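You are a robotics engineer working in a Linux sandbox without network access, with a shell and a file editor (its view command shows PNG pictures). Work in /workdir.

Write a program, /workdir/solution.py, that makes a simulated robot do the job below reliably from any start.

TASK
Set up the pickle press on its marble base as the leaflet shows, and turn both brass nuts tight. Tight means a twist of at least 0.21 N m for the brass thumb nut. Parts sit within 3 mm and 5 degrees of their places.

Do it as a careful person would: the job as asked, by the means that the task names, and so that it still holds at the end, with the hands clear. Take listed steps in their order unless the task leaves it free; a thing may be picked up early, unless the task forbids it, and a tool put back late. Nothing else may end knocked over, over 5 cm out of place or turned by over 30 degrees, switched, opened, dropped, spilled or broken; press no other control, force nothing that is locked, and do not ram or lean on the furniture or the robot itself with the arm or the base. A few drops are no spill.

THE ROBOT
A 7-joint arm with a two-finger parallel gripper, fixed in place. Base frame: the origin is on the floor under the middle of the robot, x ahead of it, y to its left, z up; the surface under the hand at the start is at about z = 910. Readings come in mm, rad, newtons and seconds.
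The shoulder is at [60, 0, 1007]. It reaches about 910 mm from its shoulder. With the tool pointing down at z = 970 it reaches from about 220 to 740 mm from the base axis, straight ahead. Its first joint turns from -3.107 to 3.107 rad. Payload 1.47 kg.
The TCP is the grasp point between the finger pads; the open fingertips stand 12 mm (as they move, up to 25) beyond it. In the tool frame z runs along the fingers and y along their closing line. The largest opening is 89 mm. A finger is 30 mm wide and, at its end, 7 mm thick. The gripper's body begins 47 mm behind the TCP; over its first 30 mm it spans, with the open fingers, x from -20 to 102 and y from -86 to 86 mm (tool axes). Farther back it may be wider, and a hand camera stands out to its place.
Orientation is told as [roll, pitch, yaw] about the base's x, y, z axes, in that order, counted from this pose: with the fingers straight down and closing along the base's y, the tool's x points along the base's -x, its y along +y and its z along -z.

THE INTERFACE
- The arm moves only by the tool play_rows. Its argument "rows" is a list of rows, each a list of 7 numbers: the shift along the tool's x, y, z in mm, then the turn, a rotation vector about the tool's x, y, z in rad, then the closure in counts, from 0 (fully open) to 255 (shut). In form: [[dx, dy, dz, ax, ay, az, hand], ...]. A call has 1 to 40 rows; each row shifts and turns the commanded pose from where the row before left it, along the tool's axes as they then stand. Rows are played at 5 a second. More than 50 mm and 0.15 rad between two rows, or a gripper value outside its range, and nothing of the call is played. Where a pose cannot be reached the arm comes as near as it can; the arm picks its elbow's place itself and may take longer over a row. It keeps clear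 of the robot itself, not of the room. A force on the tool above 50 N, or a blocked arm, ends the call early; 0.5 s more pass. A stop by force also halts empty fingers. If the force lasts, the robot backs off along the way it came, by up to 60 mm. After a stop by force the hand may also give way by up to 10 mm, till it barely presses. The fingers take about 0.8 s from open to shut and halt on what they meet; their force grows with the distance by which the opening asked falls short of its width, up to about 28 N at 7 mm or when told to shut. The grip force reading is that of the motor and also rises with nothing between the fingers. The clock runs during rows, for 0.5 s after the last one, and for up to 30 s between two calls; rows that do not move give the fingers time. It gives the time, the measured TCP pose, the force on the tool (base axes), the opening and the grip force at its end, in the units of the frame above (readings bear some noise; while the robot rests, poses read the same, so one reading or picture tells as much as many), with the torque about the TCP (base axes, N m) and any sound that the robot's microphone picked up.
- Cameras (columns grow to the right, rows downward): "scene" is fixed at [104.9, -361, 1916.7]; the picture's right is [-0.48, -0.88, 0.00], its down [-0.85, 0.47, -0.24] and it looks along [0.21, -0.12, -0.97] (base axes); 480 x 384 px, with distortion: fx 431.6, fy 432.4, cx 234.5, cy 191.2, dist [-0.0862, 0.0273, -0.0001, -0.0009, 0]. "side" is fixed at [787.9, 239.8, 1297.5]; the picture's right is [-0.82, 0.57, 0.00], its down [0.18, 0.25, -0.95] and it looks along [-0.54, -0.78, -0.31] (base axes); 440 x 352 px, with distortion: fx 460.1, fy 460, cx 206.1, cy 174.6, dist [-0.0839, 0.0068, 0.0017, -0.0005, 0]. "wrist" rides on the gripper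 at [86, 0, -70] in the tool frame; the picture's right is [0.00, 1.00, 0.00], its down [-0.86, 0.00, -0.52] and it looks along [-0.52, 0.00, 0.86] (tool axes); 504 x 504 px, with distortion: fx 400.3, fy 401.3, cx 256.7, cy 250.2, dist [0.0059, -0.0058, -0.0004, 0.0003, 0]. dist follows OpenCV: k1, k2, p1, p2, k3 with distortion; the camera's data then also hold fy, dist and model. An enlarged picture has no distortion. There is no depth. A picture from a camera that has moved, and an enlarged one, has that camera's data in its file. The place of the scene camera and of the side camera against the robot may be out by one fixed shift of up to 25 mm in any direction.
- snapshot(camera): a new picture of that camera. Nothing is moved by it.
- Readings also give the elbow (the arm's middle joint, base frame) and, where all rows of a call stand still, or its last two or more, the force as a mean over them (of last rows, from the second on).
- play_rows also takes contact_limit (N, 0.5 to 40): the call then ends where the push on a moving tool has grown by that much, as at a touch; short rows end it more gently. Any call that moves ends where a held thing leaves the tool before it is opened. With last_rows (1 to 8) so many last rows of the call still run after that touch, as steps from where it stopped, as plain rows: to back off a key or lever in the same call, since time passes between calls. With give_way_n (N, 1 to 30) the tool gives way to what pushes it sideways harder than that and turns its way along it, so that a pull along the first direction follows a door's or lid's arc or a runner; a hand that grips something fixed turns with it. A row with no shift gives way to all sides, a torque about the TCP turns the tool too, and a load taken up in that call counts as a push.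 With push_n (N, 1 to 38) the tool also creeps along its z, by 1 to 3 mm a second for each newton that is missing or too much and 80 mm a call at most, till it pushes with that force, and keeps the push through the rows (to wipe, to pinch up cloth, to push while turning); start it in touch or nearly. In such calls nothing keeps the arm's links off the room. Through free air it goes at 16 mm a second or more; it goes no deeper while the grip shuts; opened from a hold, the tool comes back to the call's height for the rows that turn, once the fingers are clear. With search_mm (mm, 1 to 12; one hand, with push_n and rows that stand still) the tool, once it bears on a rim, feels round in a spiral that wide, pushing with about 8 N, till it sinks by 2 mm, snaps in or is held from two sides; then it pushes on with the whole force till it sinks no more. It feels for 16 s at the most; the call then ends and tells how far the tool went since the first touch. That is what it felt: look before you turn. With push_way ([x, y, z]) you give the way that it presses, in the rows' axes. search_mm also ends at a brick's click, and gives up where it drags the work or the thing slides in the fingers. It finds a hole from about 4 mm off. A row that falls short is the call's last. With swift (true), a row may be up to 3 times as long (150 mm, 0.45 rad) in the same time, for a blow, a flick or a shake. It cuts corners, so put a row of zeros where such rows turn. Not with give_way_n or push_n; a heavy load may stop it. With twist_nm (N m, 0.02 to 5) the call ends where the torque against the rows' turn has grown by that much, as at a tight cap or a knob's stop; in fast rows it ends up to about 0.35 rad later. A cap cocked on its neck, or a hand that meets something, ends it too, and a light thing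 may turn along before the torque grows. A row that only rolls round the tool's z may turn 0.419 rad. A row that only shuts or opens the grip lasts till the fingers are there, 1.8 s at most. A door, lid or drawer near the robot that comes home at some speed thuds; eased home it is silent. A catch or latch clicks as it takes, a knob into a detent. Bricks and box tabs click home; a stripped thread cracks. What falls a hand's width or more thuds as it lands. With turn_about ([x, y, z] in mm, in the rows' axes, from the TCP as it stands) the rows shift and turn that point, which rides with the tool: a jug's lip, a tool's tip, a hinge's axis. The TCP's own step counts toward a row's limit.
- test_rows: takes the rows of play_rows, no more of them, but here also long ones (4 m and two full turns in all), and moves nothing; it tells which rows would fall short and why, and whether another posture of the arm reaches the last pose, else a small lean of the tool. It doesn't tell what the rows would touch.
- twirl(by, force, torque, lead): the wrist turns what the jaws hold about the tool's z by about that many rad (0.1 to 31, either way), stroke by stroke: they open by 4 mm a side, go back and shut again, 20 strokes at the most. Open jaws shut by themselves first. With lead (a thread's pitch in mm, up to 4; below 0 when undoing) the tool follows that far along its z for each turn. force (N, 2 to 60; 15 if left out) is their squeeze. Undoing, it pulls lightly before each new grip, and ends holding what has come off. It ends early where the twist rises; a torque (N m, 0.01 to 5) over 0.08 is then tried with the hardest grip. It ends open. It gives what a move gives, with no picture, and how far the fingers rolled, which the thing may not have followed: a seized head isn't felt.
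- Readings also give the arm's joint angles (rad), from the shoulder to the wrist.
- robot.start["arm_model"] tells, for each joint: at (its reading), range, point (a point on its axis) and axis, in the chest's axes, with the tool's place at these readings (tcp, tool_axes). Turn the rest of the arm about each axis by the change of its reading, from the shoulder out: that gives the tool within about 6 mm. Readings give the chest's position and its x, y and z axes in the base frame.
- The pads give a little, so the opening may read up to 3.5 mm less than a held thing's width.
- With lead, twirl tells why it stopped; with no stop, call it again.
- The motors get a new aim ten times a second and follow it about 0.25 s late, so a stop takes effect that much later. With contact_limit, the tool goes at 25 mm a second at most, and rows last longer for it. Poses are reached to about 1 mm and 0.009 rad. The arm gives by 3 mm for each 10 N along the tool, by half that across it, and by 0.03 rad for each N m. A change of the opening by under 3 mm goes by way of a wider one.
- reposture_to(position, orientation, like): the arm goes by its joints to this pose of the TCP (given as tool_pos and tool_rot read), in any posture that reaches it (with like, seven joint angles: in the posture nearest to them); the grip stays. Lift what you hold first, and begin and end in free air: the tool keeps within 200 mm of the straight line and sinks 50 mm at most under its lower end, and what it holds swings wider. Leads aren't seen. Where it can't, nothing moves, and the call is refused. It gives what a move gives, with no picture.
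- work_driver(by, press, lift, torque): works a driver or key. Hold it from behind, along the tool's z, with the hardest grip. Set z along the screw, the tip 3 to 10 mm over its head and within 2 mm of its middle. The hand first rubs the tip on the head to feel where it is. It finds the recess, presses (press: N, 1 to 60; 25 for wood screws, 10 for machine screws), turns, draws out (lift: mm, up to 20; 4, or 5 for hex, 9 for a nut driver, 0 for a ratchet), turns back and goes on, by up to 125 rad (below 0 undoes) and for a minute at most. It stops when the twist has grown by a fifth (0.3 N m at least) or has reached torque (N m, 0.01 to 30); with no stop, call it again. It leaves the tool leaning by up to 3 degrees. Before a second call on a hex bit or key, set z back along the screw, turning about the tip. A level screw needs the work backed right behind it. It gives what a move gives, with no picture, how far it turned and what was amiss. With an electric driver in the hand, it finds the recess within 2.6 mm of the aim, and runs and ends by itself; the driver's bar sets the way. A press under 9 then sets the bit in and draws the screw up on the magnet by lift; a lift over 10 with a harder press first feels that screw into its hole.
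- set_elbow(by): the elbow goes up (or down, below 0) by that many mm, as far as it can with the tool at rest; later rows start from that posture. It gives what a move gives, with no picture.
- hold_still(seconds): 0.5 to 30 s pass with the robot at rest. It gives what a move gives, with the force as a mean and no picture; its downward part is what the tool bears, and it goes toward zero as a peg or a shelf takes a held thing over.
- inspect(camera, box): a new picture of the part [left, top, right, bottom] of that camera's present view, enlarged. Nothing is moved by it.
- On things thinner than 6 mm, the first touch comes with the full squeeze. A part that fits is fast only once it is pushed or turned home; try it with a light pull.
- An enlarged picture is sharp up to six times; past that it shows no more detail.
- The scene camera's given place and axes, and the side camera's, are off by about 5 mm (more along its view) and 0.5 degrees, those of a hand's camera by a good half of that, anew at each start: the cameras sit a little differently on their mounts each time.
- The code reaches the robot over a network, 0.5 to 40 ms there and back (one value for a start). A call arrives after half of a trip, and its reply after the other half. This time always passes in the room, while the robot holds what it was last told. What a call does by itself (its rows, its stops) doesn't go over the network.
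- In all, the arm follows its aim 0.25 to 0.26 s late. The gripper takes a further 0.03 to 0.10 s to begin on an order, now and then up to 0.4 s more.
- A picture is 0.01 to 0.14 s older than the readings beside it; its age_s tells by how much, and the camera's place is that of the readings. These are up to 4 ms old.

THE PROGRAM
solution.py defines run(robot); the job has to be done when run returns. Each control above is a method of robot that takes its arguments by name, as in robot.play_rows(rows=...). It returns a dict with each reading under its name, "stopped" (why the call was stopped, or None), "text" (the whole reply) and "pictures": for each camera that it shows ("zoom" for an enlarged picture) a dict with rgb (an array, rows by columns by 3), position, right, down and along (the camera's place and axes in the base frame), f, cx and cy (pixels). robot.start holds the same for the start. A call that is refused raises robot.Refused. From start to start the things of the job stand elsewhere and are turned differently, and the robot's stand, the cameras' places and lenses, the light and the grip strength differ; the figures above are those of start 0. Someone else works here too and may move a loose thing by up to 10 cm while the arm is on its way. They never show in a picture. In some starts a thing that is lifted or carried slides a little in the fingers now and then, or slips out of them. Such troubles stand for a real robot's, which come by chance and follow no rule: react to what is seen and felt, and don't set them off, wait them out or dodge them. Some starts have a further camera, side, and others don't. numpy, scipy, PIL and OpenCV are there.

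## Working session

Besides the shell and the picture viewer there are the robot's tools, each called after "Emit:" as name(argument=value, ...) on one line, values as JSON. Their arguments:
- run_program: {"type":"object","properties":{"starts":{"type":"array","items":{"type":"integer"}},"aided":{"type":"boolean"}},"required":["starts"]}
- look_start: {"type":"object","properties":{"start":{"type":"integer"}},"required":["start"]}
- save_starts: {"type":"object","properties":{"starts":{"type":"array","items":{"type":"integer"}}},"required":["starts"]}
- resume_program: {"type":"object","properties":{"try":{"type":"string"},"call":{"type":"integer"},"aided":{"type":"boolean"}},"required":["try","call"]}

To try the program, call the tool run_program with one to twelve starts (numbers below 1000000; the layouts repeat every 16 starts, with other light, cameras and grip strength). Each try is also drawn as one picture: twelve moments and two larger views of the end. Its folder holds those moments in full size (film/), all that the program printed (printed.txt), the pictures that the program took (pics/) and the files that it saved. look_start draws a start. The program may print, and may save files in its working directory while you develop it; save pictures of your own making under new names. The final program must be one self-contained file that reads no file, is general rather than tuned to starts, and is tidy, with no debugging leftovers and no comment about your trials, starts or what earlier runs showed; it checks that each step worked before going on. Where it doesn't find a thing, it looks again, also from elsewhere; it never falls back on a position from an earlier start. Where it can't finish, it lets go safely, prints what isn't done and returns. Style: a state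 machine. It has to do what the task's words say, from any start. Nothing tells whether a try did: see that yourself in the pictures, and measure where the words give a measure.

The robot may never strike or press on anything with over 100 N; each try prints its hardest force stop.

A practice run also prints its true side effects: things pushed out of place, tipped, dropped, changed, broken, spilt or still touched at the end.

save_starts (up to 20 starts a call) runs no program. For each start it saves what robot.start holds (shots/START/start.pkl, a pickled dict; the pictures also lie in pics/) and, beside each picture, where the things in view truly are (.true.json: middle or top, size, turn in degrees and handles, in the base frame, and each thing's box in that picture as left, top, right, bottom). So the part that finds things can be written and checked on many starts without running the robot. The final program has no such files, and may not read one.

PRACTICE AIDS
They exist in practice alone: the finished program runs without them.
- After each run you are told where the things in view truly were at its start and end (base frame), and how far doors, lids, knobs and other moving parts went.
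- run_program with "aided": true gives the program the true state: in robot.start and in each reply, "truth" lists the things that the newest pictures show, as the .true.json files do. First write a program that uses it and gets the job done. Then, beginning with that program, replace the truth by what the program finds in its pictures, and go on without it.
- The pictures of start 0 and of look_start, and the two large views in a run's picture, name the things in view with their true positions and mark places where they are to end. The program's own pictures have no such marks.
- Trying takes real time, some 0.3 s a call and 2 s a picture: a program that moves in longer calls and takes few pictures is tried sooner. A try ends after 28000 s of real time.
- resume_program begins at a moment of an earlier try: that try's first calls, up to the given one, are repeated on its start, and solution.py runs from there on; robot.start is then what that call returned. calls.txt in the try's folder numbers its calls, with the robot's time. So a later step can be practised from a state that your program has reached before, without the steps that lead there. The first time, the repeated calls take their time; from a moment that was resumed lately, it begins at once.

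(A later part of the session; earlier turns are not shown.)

Emit:
run_program(starts=[116,117,119,120,122,123,124,125,126,127,128,129])

```text
start 116: the program ran to its end; ended at 663 s after 235 calls; force stops 0; side effects: none; picture: runs/038_start116/film.png
truly, at the start (base frame, mm): press base middle [389.0, -502.0, 985.0], turned -135.0 degrees; drip dish middle [594.0, -371.0, 934.0], turned -135.0 degrees; cucumber basket middle [467.0, -298.0, 955.0], turned -29.0 degrees; wooden pressing plate middle [295.0, -679.0, 940.0], turned -132.0 degrees; green pressing block middle [229.0, -626.0, 942.0], turned -132.0 degrees; cross bar middle [180.0, -708.0, 939.0], turned -42.0 degrees; brass thumb nut middle [204.0, -560.0, 930.0], turned -132.0 degrees; brass thumb nut middle [150.0, -600.0, 930.0], turned -13.0 degrees; dish board middle [537.0, -354.0, 916.0], turned -135.0 degrees; blender plug middle [-53.0, -562.0, 1060.0], turned 135.0 degrees; pickle press leaflet middle [544.0, -615.0, 1055.0], turned -135.0 degrees; bowl cupboard drawer middle [237.0, -484.0, 786.0], slid to 0.0 (shut 0.0, open 475.0); bar board middle [223.0, -661.0, 920.0], turned -132.0 degrees
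truly, at the end (base frame, mm): press base middle [389.0, -502.0, 985.0], turned -135.0 degrees; drip dish middle [389.0, -502.0, 946.0], turned -149.0 degrees; cucumber basket middle [390.0, -503.0, 972.0], turned -29.0 degrees; wooden pressing plate middle [390.0, -503.0, 1001.0], turned -133.0 degrees; green pressing block middle [390.0, -503.0, 1014.0], turned -132.0 degrees; cross bar middle [390.0, -502.0, 1044.0], turned 45.0 degrees; brass thumb nut middle [450.0, -441.0, 1061.0], turned 133.0 degrees; brass thumb nut middle [328.0, -563.0, 1061.0], turned -109.0 degrees; pickle press leaflet middle [544.0, -615.0, 1055.0], turned -135.0 degrees; bar board middle [223.0, -661.0, 920.0], turned -132.0 degrees; blender plug middle [-53.0, -562.0, 1060.0], turned 135.0 degrees; dish board middle [537.0, -354.0, 916.0], turned -135.0 degrees; blender cord middle [153.0, -765.0, 925.0]; bowl cupboard drawer middle [237.0, -484.0, 786.0], slid to 0.0 (shut 0.0, open 475.0); wine glass middle [410.0, -860.0, 1032.0], turned -135.0 degrees
truly, parts that move: bowl cupboard drawer slides from 0 (shut) to 475 (open) mm: 0 at the start, 0 to 0 on the way, 0 at the end; cancel button slides from 0 (shut) to 2 (open) mm: -0 at the start, -0 to -0 on the way, -0 at the end; browning dial turns from 0 (shut) to 250 (open) degrees: 0 at the start, 0 to 0 on the way, 0 at the end; toaster lever slides from 0 (shut) to 48 (open) mm: -0 at the start, -0 to -0 on the way, -0 at the end; blender speed dial turns from 0 (shut) to 120 (open) degrees: 0 at the start, 0 to 0 on the way, 0 at the end
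The press is set up and both nuts are tight.

start 117: the program ran to its end; ended at 615 s after 213 calls; force stops 0; side effects: none; picture: runs/038_start117/film.png
truly, at the start (base frame, mm): press base middle [389.0, -431.0, 985.0], turned -135.0 degrees; drip dish middle [594.0, -300.0, 934.0], turned -135.0 degrees; cucumber basket middle [499.0, -182.0, 955.0], turned -141.0 degrees; wooden pressing plate middle [312.0, -602.0, 940.0], turned -135.0 degrees; green pressing block middle [222.0, -566.0, 942.0], turned -55.0 degrees; cross bar middle [196.0, -624.0, 939.0], turned -45.0 degrees; brass thumb nut middle [208.0, -475.0, 930.0], turned -81.0 degrees; brass thumb nut middle [183.0, -522.0, 930.0], turned -135.0 degrees; dish board middle [537.0, -283.0, 916.0], turned -135.0 degrees; pickle press leaflet middle [544.0, -544.0, 1055.0], turned -135.0 degrees; cancel button middle [737.0, -476.0, 987.0], slid to -0.0 (shut 0.0, open 2.0); bar board middle [241.0, -580.0, 920.0], turned -135.0 degrees; bowl cupboard drawer middle [237.0, -413.0, 786.0], slid to 0.0 (shut 0.0, open 475.0); browning dial middle [733.0, -473.0, 948.0], turned to 0.0 degrees (shut 0.0, open 250.0)
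truly, at the end (base frame, mm): press base middle [388.0, -431.0, 985.0], turned -135.0 degrees; drip dish middle [389.0, -431.0, 946.0], turned -135.0 degrees; cucumber basket middle [389.0, -432.0, 972.0], turned -141.0 degrees; wooden pressing plate middle [389.0, -432.0, 1001.0], turned -135.0 degrees; green pressing block middle [389.0, -432.0, 1014.0], turned -56.0 degrees; cross bar middle [388.0, -431.0, 1044.0], turned 45.0 degrees; brass thumb nut middle [327.0, -492.0, 1061.0], turned 179.0 degrees; brass thumb nut middle [450.0, -371.0, 1061.0], turned 132.0 degrees; pickle press leaflet middle [544.0, -544.0, 1055.0], turned -135.0 degrees; bar board middle [241.0, -580.0, 920.0], turned -135.0 degrees; wine glass middle [410.0, -789.0, 1032.0], turned -135.0 degrees; blender cord middle [153.0, -694.0, 925.0]; blender plug middle [-53.0, -491.0, 1060.0], turned 135.0 degrees; dish board middle [537.0, -283.0, 916.0], turned -135.0 degrees; bowl cupboard drawer middle [237.0, -413.0, 786.0], slid to 0.0 (shut 0.0, open 475.0); nearly spent towel roll middle [613.0, -644.0, 932.0], turned -127.0 degrees
truly, parts that move: cancel button slides from 0 (shut) to 2 (open) mm: -0 at the start, -0 to -0 on the way, -0 at the end; bowl cupboard drawer slides from 0 (shut) to 475 (open) mm: 0 at the start, 0 to 0 on the way, 0 at the end; browning dial turns from 0 (shut) to 250 (open) degrees: 0 at the start, 0 to 0 on the way, 0 at the end; toaster lever slides from 0 (shut) to 48 (open) mm: -0 at the start, -0 to -0 on the way, -0 at the end; blender speed dial turns from 0 (shut) to 120 (open) degrees: 0 at the start, 0 to 0 on the way, 0 at the end
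The press is set up and both nuts are tight.

start 119: the program ran to its end; ended at 860 s after 718 calls; force stops 0; side effects: none; picture: runs/038_start119/film.png
truly, at the start (base frame, mm): press base middle [341.0, -396.0, 985.0], turned 130.0 degrees; drip dish middle [583.0, -269.0, 934.0], turned -132.0 degrees; cucumber basket middle [458.0, -236.0, 955.0], turned -132.0 degrees; wooden pressing plate middle [296.0, -603.0, 940.0], turned -138.0 degrees; green pressing block middle [236.0, -543.0, 942.0], turned -138.0 degrees; cross bar middle [179.0, -619.0, 939.0], turned -48.0 degrees; brass thumb nut middle [217.0, -474.0, 930.0], turned -138.0 degrees; brass thumb nut middle [171.0, -516.0, 930.0], turned -138.0 degrees; blender plug middle [-53.0, -491.0, 1060.0], turned 135.0 degrees; bar board middle [226.0, -577.0, 920.0], turned -138.0 degrees
truly, at the end (base frame, mm): press base middle [341.0, -396.0, 985.0], turned 130.0 degrees; drip dish middle [340.0, -395.0, 946.0], turned -135.0 degrees; cucumber basket middle [341.0, -395.0, 972.0], turned -137.0 degrees; wooden pressing plate middle [341.0, -395.0, 1001.0], turned -143.0 degrees; green pressing block middle [341.0, -395.0, 1014.0], turned -144.0 degrees; cross bar middle [345.0, -402.0, 1069.0], turned -51.0 degrees; brass thumb nut middle [217.0, -474.0, 930.0], turned -138.0 degrees; brass thumb nut middle [171.0, -516.0, 930.0], turned -138.0 degrees; pickle press leaflet middle [544.0, -544.0, 1055.0], turned -135.0 degrees; bar board middle [226.0, -577.0, 920.0], turned -138.0 degrees; dish board middle [525.0, -255.0, 916.0], turned -132.0 degrees; wine glass middle [410.0, -789.0, 1032.0], turned -135.0 degrees; bowl cupboard drawer middle [237.0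, -413.0, 786.0], slid to 0.0 (shut 0.0, open 475.0); blender plug middle [-53.0, -491.0, 1060.0], turned 135.0 degrees; blender cord middle [153.0, -694.0, 925.0]; cancel button middle [736.0, -476.0, 987.0], slid to -0.0 (shut 0.0, open 2.0)
truly, parts that move: bowl cupboard drawer slides from 0 (shut) to 475 (open) mm: 0 at the start, 0 to 0 on the way, 0 at the end; cancel button slides from 0 (shut) to 2 (open) mm: -0 at the start, -0 to -0 on the way, -0 at the end; browning dial turns from 0 (shut) to 250 (open) degrees: 0 at the start, 0 to 0 on the way, 0 at the end; toaster lever slides from 0 (shut) to 48 (open) mm: -0 at the start, -0 to -0 on the way, -0 at the end
cross bar: it does not go into its place
cross bar: it does not go into its place
cross bar: it does not go into its place
cross bar: it does not go into its place
cross bar: it does not go into its place
cross bar: it does not go into its place
cross bar: it does not go into its place
cross bar: it does not go into its place
cross bar: it does not go into its place
cross bar: it does not go into its place
cross bar: it does not go into its place
Not done: cross bar, thumb nut, thumb nut

start 120: the program ran to its end; ended at 599 s after 212 calls; force stops 0; side effects: none; picture: runs/038_start120/film.png
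truly, at the start (base frame, mm): press base middle [389.0, -502.0, 985.0], turned -135.0 degrees; drip dish middle [594.0, -370.0, 934.0], turned -135.0 degrees; cucumber basket middle [502.0, -250.0, 955.0], turned 26.0 degrees; wooden pressing plate middle [312.0, -672.0, 940.0], turned -135.0 degrees; green pressing block middle [225.0, -634.0, 942.0], turned 38.0 degrees; cross bar middle [196.0, -695.0, 939.0], turned -45.0 degrees; brass thumb nut middle [248.0, -573.0, 930.0], turned 146.0 degrees; brass thumb nut middle [177.0, -577.0, 930.0], turned 158.0 degrees; dish board middle [537.0, -353.0, 916.0], turned -135.0 degrees
truly, at the end (base frame, mm): press base middle [389.0, -502.0, 985.0], turned -135.0 degrees; drip dish middle [389.0, -502.0, 946.0], turned -135.0 degrees; cucumber basket middle [389.0, -503.0, 972.0], turned 27.0 degrees; wooden pressing plate middle [389.0, -502.0, 1001.0], turned -135.0 degrees; green pressing block middle [388.0, -503.0, 1014.0], turned 37.0 degrees; cross bar middle [388.0, -502.0, 1044.0], turned 45.0 degrees; brass thumb nut middle [450.0, -441.0, 1061.0], turned 42.0 degrees; brass thumb nut middle [328.0, -563.0, 1061.0], turned 64.0 degrees; bar board middle [241.0, -650.0, 920.0], turned -135.0 degrees; pickle press leaflet middle [544.0, -615.0, 1055.0], turned -135.0 degrees; blender plug middle [-53.0, -562.0, 1060.0], turned 135.0 degrees; dish board middle [537.0, -353.0, 916.0], turned -135.0 degrees; blender cord middle [153.0, -765.0, 925.0]; bowl cupboard drawer middle [237.0, -484.0, 786.0], slid to 0.0 (shut 0.0, open 475.0); wine glass middle [410.0, -860.0, 1032.0], turned -135.0 degrees
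truly, parts that move: cancel button slides from 0 (shut) to 2 (open) mm: -0 at the start, -0 to -0 on the way, -0 at the end; browning dial turns from 0 (shut) to 250 (open) degrees: 0 at the start, 0 to 0 on the way, 0 at the end; bowl cupboard drawer slides from 0 (shut) to 475 (open) mm: 0 at the start, 0 to 0 on the way, 0 at the end; toaster lever slides from 0 (shut) to 48 (open) mm: -0 at the start, -0 to -0 on the way, -0 at the end; blender speed dial turns from 0 (shut) to 120 (open) degrees: 0 at the start, 0 to 0 on the way, 0 at the end; blender drive turns from 0 (shut) to 180 (open) degrees: -0 at the start, -0 to -0 on the way, -0 at the end
The press is set up and both nuts are tight.

start 122: the program ran to its end; ended at 628 s after 231 calls; force stops 0; side effects: none; picture: runs/038_start122/film.png
truly, at the start (base frame, mm): press base middle [389.0, -431.0, 985.0], turned -135.0 degrees; drip dish middle [598.0, -285.0, 934.0], turned -130.0 degrees; cucumber basket middle [481.0, -209.0, 955.0], turned 37.0 degrees; wooden pressing plate middle [312.0, -602.0, 940.0], turned -135.0 degrees; green pressing block middle [236.0, -563.0, 942.0], turned 39.0 degrees; cross bar middle [196.0, -624.0, 939.0], turned -45.0 degrees; brass thumb nut middle [226.0, -478.0, 930.0], turned -135.0 degrees; brass thumb nut middle [182.0, -522.0, 930.0], turned -135.0 degrees; blender plug middle [-53.0, -491.0, 1060.0], turned 135.0 degrees; bar board middle [240.0, -580.0, 920.0], turned -135.0 degrees; pickle press leaflet middle [544.0, -544.0, 1055.0], turned -135.0 degrees; bowl cupboard drawer middle [237.0, -413.0, 786.0], slid to 0.0 (shut 0.0, open 475.0); blender cord middle [153.0, -694.0, 925.0]; dish board middle [540.0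, -273.0, 916.0], turned -130.0 degrees
truly, at the end (base frame, mm): press base middle [389.0, -431.0, 985.0], turned -135.0 degrees; drip dish middle [390.0, -431.0, 946.0], turned -130.0 degrees; cucumber basket middle [391.0, -432.0, 972.0], turned 39.0 degrees; wooden pressing plate middle [390.0, -432.0, 1001.0], turned -120.0 degrees; green pressing block middle [390.0, -432.0, 1014.0], turned 39.0 degrees; cross bar middle [389.0, -432.0, 1044.0], turned -135.0 degrees; brass thumb nut middle [450.0, -371.0, 1061.0], turned 115.0 degrees; brass thumb nut middle [328.0, -492.0, 1061.0], turned 130.0 degrees; pickle press leaflet middle [544.0, -544.0, 1055.0], turned -135.0 degrees; bar board middle [240.0, -580.0, 920.0], turned -135.0 degrees; wine glass middle [410.0, -789.0, 1032.0], turned -135.0 degrees; blender cord middle [153.0, -694.0, 925.0]; blender plug middle [-53.0, -491.0, 1060.0], turned 135.0 degrees; dish board middle [540.0, -273.0, 916.0], turned -130.0 degrees; bowl cupboard drawer middle [237.0, -413.0, 786.0], slid to 0.0 (shut 0.0, open 475.0); nearly spent towel roll middle [613.0, -644.0, 932.0], turned -127.0 degrees
truly, parts that move: bowl cupboard drawer slides from 0 (shut) to 475 (open) mm: 0 at the start, 0 to 0 on the way, 0 at the end; cancel button slides from 0 (shut) to 2 (open) mm: -0 at the start, -0 to -0 on the way, -0 at the end; browning dial turns from 0 (shut) to 250 (open) degrees: 0 at the start, 0 to 0 on the way, 0 at the end; toaster lever slides from 0 (shut) to 48 (open) mm: -0 at the start, -0 to -0 on the way, -0 at the end; blender speed dial turns from 0 (shut) to 120 (open) degrees: 0 at the start, 0 to 0 on the way, 0 at the end
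The press is set up and both nuts are tight.

start 123: the program ran to its end; ended at 714 s after 276 calls; force stops 0; side effects: none; picture: runs/038_start123/film.png
truly, at the start (base frame, mm): press base middle [318.0, -502.0, 985.0], turned -135.0 degrees; drip dish middle [523.0, -370.0, 934.0], turned -135.0 degrees; cucumber basket middle [446.0, -247.0, 955.0], turned -34.0 degrees; wooden pressing plate middle [212.0, -684.0, 940.0], turned -133.0 degrees; green pressing block middle [146.0, -630.0, 942.0], turned -133.0 degrees; cross bar middle [97.0, -711.0, 939.0], turned -43.0 degrees; brass thumb nut middle [122.0, -563.0, 930.0], turned -133.0 degrees; brass thumb nut middle [80.0, -609.0, 930.0], turned -133.0 degrees; dish board middle [467.0, -353.0, 916.0], turned -135.0 degrees
truly, at the end (base frame, mm): press base middle [318.0, -502.0, 985.0], turned -135.0 degrees; drip dish middle [318.0, -502.0, 946.0], turned -135.0 degrees; cucumber basket middle [318.0, -503.0, 972.0], turned -33.0 degrees; wooden pressing plate middle [318.0, -502.0, 1001.0], turned -133.0 degrees; green pressing block middle [319.0, -503.0, 1014.0], turned -118.0 degrees; cross bar middle [318.0, -502.0, 1044.0], turned 45.0 degrees; brass thumb nut middle [379.0, -441.0, 1061.0], turned 147.0 degrees; brass thumb nut middle [258.0, -563.0, 1061.0], turned 125.0 degrees; pickle press leaflet middle [474.0, -615.0, 1055.0], turned -135.0 degrees; bar board middle [140.0, -665.0, 920.0], turned -133.0 degrees; dish board middle [467.0, -353.0, 916.0], turned -135.0 degrees; blender plug middle [-123.0, -562.0, 1060.0], turned 135.0 degrees; wine glass middle [340.0, -860.0, 1032.0], turned -135.0 degrees; blender cord middle [82.0, -765.0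, 925.0]; bowl cupboard drawer middle [166.0, -484.0, 786.0], slid to 0.0 (shut 0.0, open 475.0); nearly spent towel roll middle [542.0, -714.0, 932.0], turned -127.0 degrees
truly, parts that move: cancel button slides from 0 (shut) to 2 (open) mm: -0 at the start, -0 to -0 on the way, -0 at the end; browning dial turns from 0 (shut) to 250 (open) degrees: 0 at the start, 0 to 0 on the way, 0 at the end; bowl cupboard drawer slides from 0 (shut) to 475 (open) mm: 0 at the start, 0 to 0 on the way, 0 at the end; toaster lever slides from 0 (shut) to 48 (open) mm: -0 at the start, -0 to -0 on the way, -0 at the end
thumb nut: it slipped out of the fingers
thumb nut: it slipped out of the fingers
The press is set up and both nuts are tight.

start 124: the program ran to its end; ended at 645 s after 241 calls; force stops 0; side effects: none; picture: runs/038_start124/film.png
truly, at the start (base frame, mm): press base middle [530.0, -30.0, 985.0], turned -90.0 degrees; drip dish middle [582.0, 208.0, 934.0], turned -90.0 degrees; cucumber basket middle [467.0, 150.0, 955.0], turned -90.0 degrees; wooden pressing plate middle [596.0, -205.0, 940.0], turned -90.0 degrees; green pressing block middle [511.0, -210.0, 942.0], turned -90.0 degrees; cross bar middle [530.0, -303.0, 939.0], turned 0.0 degrees; brass thumb nut middle [448.0, -178.0, 930.0], turned -90.0 degrees; brass thumb nut middle [437.0, -256.0, 930.0], turned -17.0 degrees; blender plug middle [260.0, -385.0, 1060.0], turned 180.0 degrees; bar board middle [530.0, -240.0, 920.0], turned -90.0 degrees; pickle press leaflet middle [719.0, 0.0, 1055.0], turned -90.0 degrees; bowl cupboard drawer middle [409.0, -125.0, 786.0], slid to 0.0 (shut 0.0, open 475.0); blender cord middle [548.0, -383.0, 925.0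]; dish board middle [530.0, 180.0, 916.0], turned -90.0 degrees
truly, at the end (base frame, mm): press base middle [530.0, -30.0, 985.0], turned -90.0 degrees; drip dish middle [530.0, -30.0, 946.0], turned -89.0 degrees; cucumber basket middle [530.0, -29.0, 972.0], turned -92.0 degrees; wooden pressing plate middle [530.0, -30.0, 1001.0], turned -92.0 degrees; green pressing block middle [530.0, -30.0, 1014.0], turned -105.0 degrees; cross bar middle [530.0, -29.0, 1044.0], turned -90.0 degrees; brass thumb nut middle [530.0, -116.0, 1061.0], turned 176.0 degrees; brass thumb nut middle [530.0, 56.0, 1061.0], turned -109.0 degrees; pickle press leaflet middle [719.0, 0.0, 1055.0], turned -90.0 degrees; dish board middle [530.0, 180.0, 916.0], turned -90.0 degrees; cancel button middle [807.0, 184.0, 987.0], slid to -0.0 (shut 0.0, open 2.0); browning dial middle [802.0, 184.0, 948.0], turned to 0.0 degrees (shut 0.0, open 250.0); bar board middle [530.0, -240.0, 920.0], turned -90.0 degrees; nearly spent towel roll middle [838.0, -22.0, 932.0], turned -82.0 degrees; toaster lever middle [875.0, 189.0, 1020.0], slid to -0.0 (shut 0.0, open 48.0); wine glass middle [798.0, -268.0, 1032.0], turned -90.0 degrees
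truly, parts that move: bowl cupboard drawer slides from 0 (shut) to 475 (open) mm: 0 at the start, 0 to 0 on the way, 0 at the end; cancel button slides from 0 (shut) to 2 (open) mm: -0 at the start, -0 to -0 on the way, -0 at the end; browning dial turns from 0 (shut) to 250 (open) degrees: 0 at the start, 0 to 0 on the way, 0 at the end; toaster lever slides from 0 (shut) to 48 (open) mm: -0 at the start, -0 to -0 on the way, -0 at the end; blender speed dial turns from 0 (shut) to 120 (open) degrees: 0 at the start, 0 to 0 on the way, 0 at the end
thumb nut: it slipped out of the fingers
The press is set up and both nuts are tight.

start 125: the program ran to its end; ended at 631 s after 234 calls; force stops 0; side effects: none; picture: runs/038_start125/film.png
truly, at the start (base frame, mm): press base middle [232.0, -494.0, 985.0], turned 116.0 degrees; drip dish middle [488.0, -406.0, 934.0], turned -135.0 degrees; cucumber basket middle [338.0, -344.0, 955.0], turned 34.0 degrees; wooden pressing plate middle [206.0, -708.0, 940.0], turned -135.0 degrees; green pressing block middle [111.0, -655.0, 942.0], turned -134.0 degrees; cross bar middle [90.0, -730.0, 939.0], turned -45.0 degrees; brass thumb nut middle [120.0, -584.0, 930.0], turned -135.0 degrees; brass thumb nut middle [60.0, -627.0, 930.0], turned -37.0 degrees; blender plug middle [-159.0, -597.0, 1060.0], turned 135.0 degrees; bar board middle [134.0, -686.0, 920.0], turned -135.0 degrees; bowl cupboard drawer middle [131.0, -519.0, 786.0], slid to 0.0 (shut 0.0, open 475.0); dish board middle [431.0, -389.0, 916.0], turned -135.0 degrees; pickle press leaflet middle [438.0, -650.0, 1055.0], turned -135.0 degrees
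truly, at the end (base frame, mm): press base middle [232.0, -494.0, 985.0], turned 116.0 degrees; drip dish middle [232.0, -494.0, 946.0], turned -139.0 degrees; cucumber basket middle [232.0, -495.0, 972.0], turned 31.0 degrees; wooden pressing plate middle [232.0, -494.0, 1001.0], turned -140.0 degrees; green pressing block middle [233.0, -494.0, 1014.0], turned -153.0 degrees; cross bar middle [233.0, -494.0, 1044.0], turned 116.0 degrees; brass thumb nut middle [269.0, -571.0, 1061.0], turned 116.0 degrees; brass thumb nut middle [195.0, -416.0, 1061.0], turned -130.0 degrees; dish board middle [431.0, -389.0, 916.0], turned -135.0 degrees; pickle press leaflet middle [438.0, -650.0, 1055.0], turned -135.0 degrees; bar board middle [134.0, -686.0, 920.0], turned -135.0 degrees; bowl cupboard drawer middle [131.0, -519.0, 786.0], slid to 0.0 (shut 0.0, open 475.0); blender plug middle [-159.0, -597.0, 1060.0], turned 135.0 degrees
truly, parts that move: bowl cupboard drawer slides from 0 (shut) to 475 (open) mm: 0 at the start, 0 to 0 on the way, 0 at the end; cancel button slides from 0 (shut) to 2 (open) mm: -0 at the start, -0 to -0 on the way, -0 at the end; browning dial turns from 0 (shut) to 250 (open) degrees: 0 at the start, 0 to 0 on the way, 0 at the end; toaster lever slides from 0 (shut) to 48 (open) mm: -0 at the start, -0 to -0 on the way, -0 at the end
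The press is set up and both nuts are tight.

start 126: the program ran to its end; ended at 640 s after 230 calls; force stops 0; side effects: none; picture: runs/038_start126/film.png
truly, at the start (base frame, mm): press base middle [340.0, -449.0, 985.0], turned -43.0 degrees; drip dish middle [611.0, -352.0, 934.0], turned -135.0 degrees; cucumber basket middle [467.0, -284.0, 955.0], turned -129.0 degrees; wooden pressing plate middle [304.0, -661.0, 940.0], turned -138.0 degrees; green pressing block middle [243.0, -601.0, 942.0], turned -138.0 degrees; cross bar middle [186.0, -677.0, 939.0], turned -48.0 degrees; brass thumb nut middle [225.0, -532.0, 930.0], turned -138.0 degrees; brass thumb nut middle [179.0, -574.0, 930.0], turned -138.0 degrees; dish board middle [554.0, -335.0, 916.0], turned -135.0 degrees
truly, at the end (base frame, mm): press base middle [340.0, -449.0, 985.0], turned -43.0 degrees; drip dish middle [340.0, -448.0, 946.0], turned -133.0 degrees; cucumber basket middle [341.0, -448.0, 972.0], turned -127.0 degrees; wooden pressing plate middle [340.0, -448.0, 1001.0], turned -136.0 degrees; green pressing block middle [341.0, -449.0, 1014.0], turned -137.0 degrees; cross bar middle [339.0, -448.0, 1044.0], turned -43.0 degrees; brass thumb nut middle [403.0, -507.0, 1061.0], turned 130.0 degrees; brass thumb nut middle [277.0, -390.0, 1061.0], turned 134.0 degrees; bar board middle [233.0, -635.0, 920.0], turned -138.0 degrees; pickle press leaflet middle [544.0, -615.0, 1055.0], turned -135.0 degrees; dish board middle [554.0, -335.0, 916.0], turned -135.0 degrees; blender plug middle [-53.0, -562.0, 1060.0], turned 135.0 degrees; bowl cupboard drawer middle [237.0, -484.0, 786.0], slid to 0.0 (shut 0.0, open 475.0)
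truly, parts that move: bowl cupboard drawer slides from 0 (shut) to 475 (open) mm: 0 at the start, 0 to 0 on the way, 0 at the end; cancel button slides from 0 (shut) to 2 (open) mm: -0 at the start, -0 to -0 on the way, -0 at the end; browning dial turns from 0 (shut) to 250 (open) degrees: 0 at the start, 0 to 0 on the way, 0 at the end; toaster lever slides from 0 (shut) to 48 (open) mm: -0 at the start, -0 to -0 on the way, -0 at the end; blender speed dial turns from 0 (shut) to 120 (open) degrees: 0 at the start, 0 to 0 on the way, 0 at the end
thumb nut: it is not between the fingers
The press is set up and both nuts are tight.

start 127: the program ran to its end; ended at 626 s after 219 calls; force stops 0; side effects: none; picture: runs/038_start127/film.png
truly, at the start (base frame, mm): press base middle [530.0, -30.0, 985.0], turned -90.0 degrees; drip dish middle [572.0, 231.0, 934.0], turned -84.0 degrees; cucumber basket middle [443.0, 185.0, 955.0], turned 85.0 degrees; wooden pressing plate middle [596.0, -205.0, 940.0], turned -90.0 degrees; green pressing block middle [511.0, -210.0, 942.0], turned -90.0 degrees; cross bar middle [530.0, -303.0, 939.0], turned 0.0 degrees; brass thumb nut middle [448.0, -178.0, 930.0], turned -90.0 degrees; brass thumb nut middle [435.0, -236.0, 930.0], turned 86.0 degrees; blender plug middle [260.0, -385.0, 1060.0], turned -180.0 degrees; bar board middle [530.0, -240.0, 920.0], turned -90.0 degrees; blender cord middle [549.0, -382.0, 925.0]; bowl cupboard drawer middle [409.0, -125.0, 786.0], slid to 0.0 (shut 0.0, open 475.0)
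truly, at the end (base frame, mm): press base middle [530.0, -30.0, 985.0], turned -90.0 degrees; drip dish middle [529.0, -29.0, 946.0], turned -98.0 degrees; cucumber basket middle [530.0, -29.0, 972.0], turned 90.0 degrees; wooden pressing plate middle [530.0, -29.0, 1001.0], turned -94.0 degrees; green pressing block middle [530.0, -28.0, 1014.0], turned -105.0 degrees; cross bar middle [530.0, -29.0, 1044.0], turned -90.0 degrees; brass thumb nut middle [530.0, -116.0, 1061.0], turned -177.0 degrees; brass thumb nut middle [529.0, 56.0, 1061.0], turned -17.0 degrees; pickle press leaflet middle [719.0, 0.0, 1055.0], turned -90.0 degrees; dish board middle [523.0, 198.0, 916.0], turned -84.0 degrees; cancel button middle [807.0, 185.0, 987.0], slid to -0.0 (shut 0.0, open 2.0); browning dial middle [802.0, 184.0, 948.0], turned to 0.0 degrees (shut 0.0, open 250.0); bar board middle [530.0, -240.0, 920.0], turned -90.0 degrees; nearly spent towel roll middle [838.0, -22.0, 932.0], turned -82.0 degrees; toaster lever middle [875.0, 189.0, 1020.0], slid to -0.0 (shut 0.0, open 48.0); wine glass middle [798.0, -268.0, 1032.0], turned -90.0 degrees
truly, parts that move: bowl cupboard drawer slides from 0 (shut) to 475 (open) mm: 0 at the start, 0 to 0 on the way, 0 at the end; cancel button slides from 0 (shut) to 2 (open) mm: -0 at the start, -0 to -0 on the way, -0 at the end; browning dial turns from 0 (shut) to 250 (open) degrees: 0 at the start, 0 to 0 on the way, 0 at the end; toaster lever slides from 0 (shut) to 48 (open) mm: -0 at the start, -0 to -0 on the way, -0 at the end; blender speed dial turns from 0 (shut) to 120 (open) degrees: 0 at the start, 0 to 0 on the way, 0 at the end
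The press is set up and both nuts are tight.

start 128: the program ran to its end; ended at 806 s after 331 calls; force stops 0; side effects: none; picture: runs/038_start128/film.png
truly, at the start (base frame, mm): press base middle [389.0, -502.0, 985.0], turned -135.0 degrees; drip dish middle [584.0, -340.0, 934.0], turned -143.0 degrees; cucumber basket middle [469.0, -283.0, 955.0], turned -143.0 degrees; wooden pressing plate middle [278.0, -688.0, 940.0], turned -138.0 degrees; green pressing block middle [217.0, -628.0, 942.0], turned -138.0 degrees; cross bar middle [161.0, -704.0, 939.0], turned -48.0 degrees; brass thumb nut middle [199.0, -560.0, 930.0], turned -138.0 degrees; brass thumb nut middle [153.0, -601.0, 930.0], turned -138.0 degrees; dish board middle [531.0, -316.0, 916.0], turned -143.0 degrees; pickle press leaflet middle [553.0, -597.0, 1055.0], turned -135.0 degrees
truly, at the end (base frame, mm): press base middle [389.0, -502.0, 985.0], turned -135.0 degrees; drip dish middle [389.0, -502.0, 946.0], turned -160.0 degrees; cucumber basket middle [389.0, -502.0, 972.0], turned -141.0 degrees; wooden pressing plate middle [388.0, -503.0, 1001.0], turned -115.0 degrees; green pressing block middle [388.0, -503.0, 1014.0], turned -137.0 degrees; cross bar middle [389.0, -502.0, 1044.0], turned 45.0 degrees; brass thumb nut middle [450.0, -441.0, 1061.0], turned 123.0 degrees; brass thumb nut middle [328.0, -563.0, 1061.0], turned 130.0 degrees; pickle press leaflet middle [553.0, -597.0, 1055.0], turned -135.0 degrees; bar board middle [208.0, -663.0, 920.0], turned -138.0 degrees; blender plug middle [-53.0, -562.0, 1060.0], turned 135.0 degrees; blender cord middle [153.0, -765.0, 925.0]; dish board middle [531.0, -316.0, 916.0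], turned -143.0 degrees; bowl cupboard drawer middle [237.0, -484.0, 786.0], slid to 0.0 (shut 0.0, open 475.0); wine glass middle [410.0, -860.0, 1032.0], turned -135.0 degrees
truly, parts that move: browning dial turns from 0 (shut) to 250 (open) degrees: 0 at the start, 0 to 0 on the way, 0 at the end; bowl cupboard drawer slides from 0 (shut) to 475 (open) mm: 0 at the start, 0 to 0 on the way, 0 at the end; toaster lever slides from 0 (shut) to 48 (open) mm: -0 at the start, -0 to -0 on the way, -0 at the end; blender speed dial turns from 0 (shut) to 120 (open) degrees: 0 at the start, 0 to 0 on the way, 0 at the end
pressing plate: it slipped out of the fingers
pressing plate: it slipped out of the fingers
pressing plate: it slipped out of the fingers
thumb nut: it slipped out of the fingers
The press is set up and both nuts are tight.

start 129: the program ran to its end; ended at 664 s after 256 calls; force stops 0; side effects: none; picture: runs/038_start129/film.png
truly, at the start (base frame, mm): press base middle [389.0, -502.0, 985.0], turned -135.0 degrees; drip dish middle [594.0, -370.0, 934.0], turned -135.0 degrees; cucumber basket middle [469.0, -289.0, 955.0], turned -162.0 degrees; wooden pressing plate middle [287.0, -677.0, 940.0], turned -134.0 degrees; green pressing block middle [190.0, -645.0, 942.0], turned -142.0 degrees; cross bar middle [172.0, -702.0, 939.0], turned -44.0 degrees; brass thumb nut middle [209.0, -584.0, 930.0], turned -62.0 degrees; brass thumb nut middle [156.0, -600.0, 930.0], turned -134.0 degrees; dish board middle [537.0, -353.0, 916.0], turned -135.0 degrees
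truly, at the end (base frame, mm): press base middle [389.0, -502.0, 985.0], turned -135.0 degrees; drip dish middle [389.0, -501.0, 946.0], turned -136.0 degrees; cucumber basket middle [390.0, -503.0, 972.0], turned -163.0 degrees; wooden pressing plate middle [390.0, -502.0, 1001.0], turned -134.0 degrees; green pressing block middle [390.0, -502.0, 1014.0], turned -142.0 degrees; cross bar middle [390.0, -501.0, 1044.0], turned 45.0 degrees; brass thumb nut middle [450.0, -441.0, 1061.0], turned -154.0 degrees; brass thumb nut middle [328.0, -562.0, 1061.0], turned 134.0 degrees; pickle press leaflet middle [544.0, -615.0, 1055.0], turned -135.0 degrees; bar board middle [215.0, -657.0, 920.0], turned -134.0 degrees; blender plug middle [-53.0, -562.0, 1060.0], turned 135.0 degrees; dish board middle [537.0, -353.0, 916.0], turned -135.0 degrees; blender cord middle [153.0, -765.0, 925.0]; bowl cupboard drawer middle [237.0, -484.0, 786.0], slid to 0.0 (shut 0.0, open 475.0); wine glass middle [410.0, -860.0, 1032.0], turned -135.0 degrees
truly, parts that move: cancel button slides from 0 (shut) to 2 (open) mm: -0 at the start, -0 to -0 on the way, -0 at the end; browning dial turns from 0 (shut) to 250 (open) degrees: 0 at the start, 0 to 0 on the way, 0 at the end; bowl cupboard drawer slides from 0 (shut) to 475 (open) mm: 0 at the start, 0 to 0 on the way, 0 at the end; toaster lever slides from 0 (shut) to 48 (open) mm: -0 at the start, -0 to -0 on the way, -0 at the end; blender speed dial turns from 0 (shut) to 120 (open) degrees: 0 at the start, 0 to 0 on the way, 0 at the end; blender drive turns from 0 (shut) to 180 (open) degrees: -0 at the start, -0 to -0 on the way, -0 at the end
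The press is set up and both nuts are tight.
```

```bash
cd /workdir && grep -n "marble base\|mount" runs/038_start119/trace.txt | head -40 | cut -c1-200; n=$(grep -n "== approach cross bar" runs/038_start119/trace.txt | head -1 | cut -d: -f1); sed -n "$n,+50p" runs/038_start119/trace.txt | cut -c1-190
```

```text
1:  0   0.0 == survey marble base
5:  4   4.7    find e0.74 c0.81 marble base [ 342.2 -394.   985. ] yaw 129.8 tilt 0.0
25: 32  33.5    find e0.72 c0.89 marble base [ 341.6 -396.   985. ] yaw 129.7 tilt 0.0
33: 32  33.5    refine e0.73 c0.85 marble base [ 341.6 -395.4  984.8] yaw -50.3 tilt 0.0
34: 32  33.5 mount [ 85.13   1.02 -71.97] planes [(array([ 0.702,  0.712, -0.   ]), -403), (array([-0.634,  0.721,  0.278]), -412)] cpu 68.8
35: 32  33.5    marble base [ 341.6 -395.4  984.8] yaw -50.3 tilt 0.0
65: 48  88.1    refine e0.80 c0.89 marble base [ 341.1 -396.   984.8] yaw -50.4 tilt 0.0
80: 58 103.2    refine e0.72 c0.84 marble base [ 341.5 -396.   984.8] yaw -50.3 tilt 0.0
102: 73 124.0    refine e0.61 c0.94 marble base [ 341.6 -395.8  984.8] yaw -50.3 tilt 0.0
103: 73 124.0    follow e0.61 c0.94 marble base [ 341.7 -395.8  984.8] yaw -50.3 tilt 0.0
117: 82 138.2    refine e0.72 c0.88 marble base [ 341.9 -395.8  984.8] yaw -50.3 tilt 0.0
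139: 97 157.3    refine e0.87 c0.84 marble base [ 341.7 -396.3  984.8] yaw -50.3 tilt 0.0
153:106 169.3    refine e0.83 c0.82 marble base [ 341.8 -396.2  984.8] yaw -50.3 tilt 0.0
175:121 189.8    refine e0.73 c0.83 marble base [ 341.6 -395.9  984.8] yaw -50.3 tilt 0.0
189:130 203.5    refine e0.80 c0.79 marble base [ 341.7 -396.3  984.8] yaw -50.2 tilt 0.0
211:145 224.9    refine e0.43 c0.61 marble base [ 341.2 -395.8  984.8] yaw -50.3 tilt 0.0
212:145 224.9    follow e0.78 c0.64 marble base [ 344.3 -401.1  984.8] yaw -50.6 tilt 0.0
288:199 287.3    refine e0.80 c0.62 marble base [ 344.3 -401.1  984.8] yaw -50.5 tilt 0.0
364:253 348.2    refine e0.79 c0.65 marble base [ 344.4 -401.   984.8] yaw -50.5 tilt 0.0
440:307 408.6    refine e0.73 c0.62 marble base [ 344.3 -401.1  984.8] yaw -50.5 tilt 0.0
516:361 468.8    refine e0.80 c0.62 marble base [ 344.3 -401.1  984.8] yaw -50.5 tilt 0.0
592:415 529.3    refine e0.80 c0.65 marble base [ 344.3 -401.1  984.8] yaw -50.5 tilt 0.0
668:469 589.4    refine e0.76 c0.59 marble base [ 344.3 -401.1  984.8] yaw -50.5 tilt 0.0
744:523 650.8    refine e0.73 c0.62 marble base [ 344.4 -401.   984.8] yaw -50.5 tilt 0.0
820:577 710.5    refine e0.78 c0.63 marble base [ 344.4 -401.   984.8] yaw -50.5 tilt 0.0
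896:631 770.7    refine e0.78 c0.65 marble base [ 344.4 -401.   984.8] yaw -50.5 tilt 0.0
972:685 830.5    refine e0.78 c0.64 marble base [ 344.4 -401.   984.8] yaw -50.5 tilt 0.0
130 203.5 == approach cross bar
131 206.0     play_ 2  [340.6, -395.5, 1086.3] [  0   0 -95] F [0.07, 0.32, -0.17] T [-0.01, 0.02, -0.02] w 48.2   
132 210.6     play_ 20  [189.0, -626.3, 999.5] [  1   0 132] F [-0.3, -0.2, -0.2] T [-0.01, -0.02, 0.01] w 48.2   
133 211.4     repos   [189.1, -626.2, 1000.9] [  1   0 132] F [-0.6, 0.3, -0.3] T [-0.02, 0.0, -0.02] w 48.2   
134 211.4    follow e0.94 c0.93 cross bar [ 177.9 -618.9  938.9] yaw -48.1 tilt 0.7
134 211.4 == take cross bar
135 212.6     play_ 2  [186.1, -627.3, 992.9] [  1   0 132] F [-0.1, 0.9, 0.0] T [-0.04, -0.04, -0.01] w 48.2   
136 213.3     repos   [186.0, -627.2, 992.8] [  1   0 132] F [-0.2, -0.3, 0.1] T [-0.02, 0.01, 0.01] w 48.2   
137 215.8     play_ 10 {'contact_limit': 3.0} [187.2, -627.7, 955.3] [  1   0 132] F [-0.1, 0.2, -0.1] T [0.0, 0.03, 0.01] w 48.2   
138 215.8    follow e0.93 c0.92 cross bar [ 178.  -618.9  939. ] yaw -48.1 tilt 0.7
139 217.6     play_ 3  [186.2, -627.4, 955.9] [  1   0 132] F [-0.08, 0.09, 0.06] T [0.0, -0.02, 0.01] w 32.0   
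140 219.1     play_ 5  [186.4, -628.2, 967.6] [  1   0 132] F [0.6, -0.2, -0.5] T [-0.02, -0.01, -0.03] w 32.0   
140 219.1 == carry cross bar
141 220.9     play_ 6  [185.9, -628.1, 1066.6] [  1   0 132] F [-0.3, 1.1, -0.8] T [-0.03, 0.02, 0.02] w 32.0   
142 224.1     play_ 13  [349.1, -406.1, 1104.9] [  0   0 130] F [0.6, -0.6, -1.1] T [0.02, -0.01, 0.01] w 32.0   
143 224.9     repos   [349.1, -405.3, 1104.4] [  0   0 129] F [-0.3, 0.6, -0.2] T [-0.03, -0.02, 0.02] w 32.0   
143 224.9 == set_down cross bar
143 224.9 == measure_in_hand cross bar
144 224.9    follow e0.86 c0.70 cross bar [ 340.4 -396.1 1087.9] yaw -50.5 tilt 0.1
144 224.9   in hand [-12.6   0.8  25.4] [ 0.  0. -1.]
144 224.9 == check_press cross bar
145 224.9    refine e0.43 c0.61 marble base [ 341.2 -395.8  984.8] yaw -50.3 tilt 0.0
145 224.9    follow e0.78 c0.64 marble base [ 344.3 -401.1  984.8] yaw -50.6 tilt 0.0
146 228.4     play_ 2 {'contact_limit': 3.0} [353.4, -410.3, 1105.4] [  0   0 130] F [0.1, 0.2, -0.7] T [-0.03, -0.02, -0.01] w 32.0   
147 229.9     play_ 5 {'contact_limit': 3.0} [352.7, -410.6, 1087.8] [  0   0 130] F [-0.1, 0.6, 0.1] T [0.0, -0.02, 0.01] w 32.0   
148 230.7     repos   [352.7, -410.5, 1088.3] [  0   0 130] F [-0.3, -0.2, -0.6] T [-0.04, -0.01, -0.01] w 32.0   
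149 231.9     play_ 16 {'contact_limit': 3.0} [352.5, -410.2, 1086.2] [  0   0 130] F [-0.5, 0.4, 0.1] T [-0.02, -0.11, 0.03] w 32.0  stopped in row 3: the force on the tool changed by as mu
150 232.9     play_ 15 {'contact_limit': 3.0} [352.6, -410.4, 1086.2] [  0   0 130] F [0.9, 0.0, 0.7] T [-0.05, -0.11, 0.01] w 32.0  stopped in row 2: the force on the tool changed by as muc
150 232.9 == measure_in_hand cross bar
151 232.9    follow e0.87 c0.68 cross bar [ 343.8 -401.2 1069.7] yaw -50.3 tilt 0.1
151 232.9   in hand [-12.7   0.9  25.5] [ 0.  0. -1.]
152 233.9     play_ 1 {'contact_limit': 3.0} [352.7, -410.5, 1087.6] [  0   0 130] F [0.1, 1.0, -0.5] T [-0.01, -0.01, 0.0] w 32.0   
153 234.6     play_ 1 {'contact_limit': 3.0} [352.7, -410.6, 1087.6] [  0   0 130] F [0.9, 0.2, -0.9] T [0.0, 0.01, 0.0] w 32.0   
154 235.4     repos   [352.8, -410.9, 1088.5] [  0   0 130] F [0.2, 0.3, -1.2] T [-0.03, -0.05, 0.02] w 32.0   
155 236.5     play_ 16 {'contact_limit': 3.0} [352.9, -409.8, 1086.1] [  0   0 130] F [0.4, 1.4, -1.0] T [-0.08, -0.07, -0.02] w 32.0  stopped in row 3: the force on the tool changed by as m
156 237.5     play_ 15 {'contact_limit': 3.0} [353.1, -410.1, 1086.0] [  0   0 130] F [-0.9, 0.8, -0.8] T [-0.12, -0.07, 0.01] w 32.0  stopped in row 3: the force on the tool changed by as m
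156 237.5 == measure_in_hand cross bar
157 237.5    follow e0.87 c0.67 cross bar [ 344.3 -400.9 1069.4] yaw -50.3 tilt 0.0
157 237.5   in hand [-12.7   0.9  25.6] [ 0.  0. -1.]
158 238.5     play_ 1 {'contact_limit': 3.0} [353.1, -410.2, 1088.2] [  0   0 130] F [0.1, 0.4, -0.6] T [-0.05, 0.0, 0.0] w 32.0   
159 239.3     play_ 1 {'contact_limit': 3.0} [354.3, -410.1, 1088.0] [  0   0 130] F [0.2, 0.3, -0.8] T [-0.03, 0.0, -0.03] w 32.0   
160 240.0     repos   [354.1, -410.3, 1088.2] [  0   0 130] F [-0.3, 0.0, -1.0] T [-0.02, 0.0, 0.0] w 32.0   
161 241.3     play_ 16 {'contact_limit': 3.0} [354.2, -410.7, 1086.0] [  0   0 130] F [0.1, 0.1, -0.2] T [-0.06, -0.05, 0.02] w 32.0  stopped in row 4: the force on the tool changed by as mu
162 242.2     play_ 15 {'contact_limit': 3.0} [354.3, -410.9, 1085.9] [  0   0 130] F [-0.5, 1.4, 1.1] T [-0.05, -0.02, 0.03] w 32.0  stopped in row 2: the force on the tool changed by as mu
162 242.2 == measure_in_hand cross bar
163 242.2    follow e0.88 c0.67 cross bar [ 345.5 -401.7 1069.2] yaw -50.3 tilt 0.0
163 242.2   in hand [-12.7   0.9  25.7] [ 0.  0. -1.]
164 243.2     play_ 1 {'contact_limit': 3.0} [354.2, -410.6, 1088.7] [  0   0 130] F [-0.5, -0.3, -1.0] T [-0.03, -0.03, 0.02] w 32.0   
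165 243.9     play_ 1 {'contact_limit': 3.0} [353.0, -410.7, 1088.5] [  0   0 130] F [0.0, 1.2, -0.9] T [0.03, -0.01, 0.01] w 32.0   
166 244.7     repos   [353.1, -410.7, 1088.4] [  0   0 130] F [0.1, -0.1, -1.4] T [-0.02, 0.0, 0.0] w 32.0   
167 245.9     play_ 16 {'contact_limit': 3.0} [352.2, -410.5, 1086.0] [  0   0 130] F [0.8, 0.2, 0.7] T [-0.06, -0.03, 0.01] w 32.0  stopped in row 3: the force on the tool changed by as muc
```

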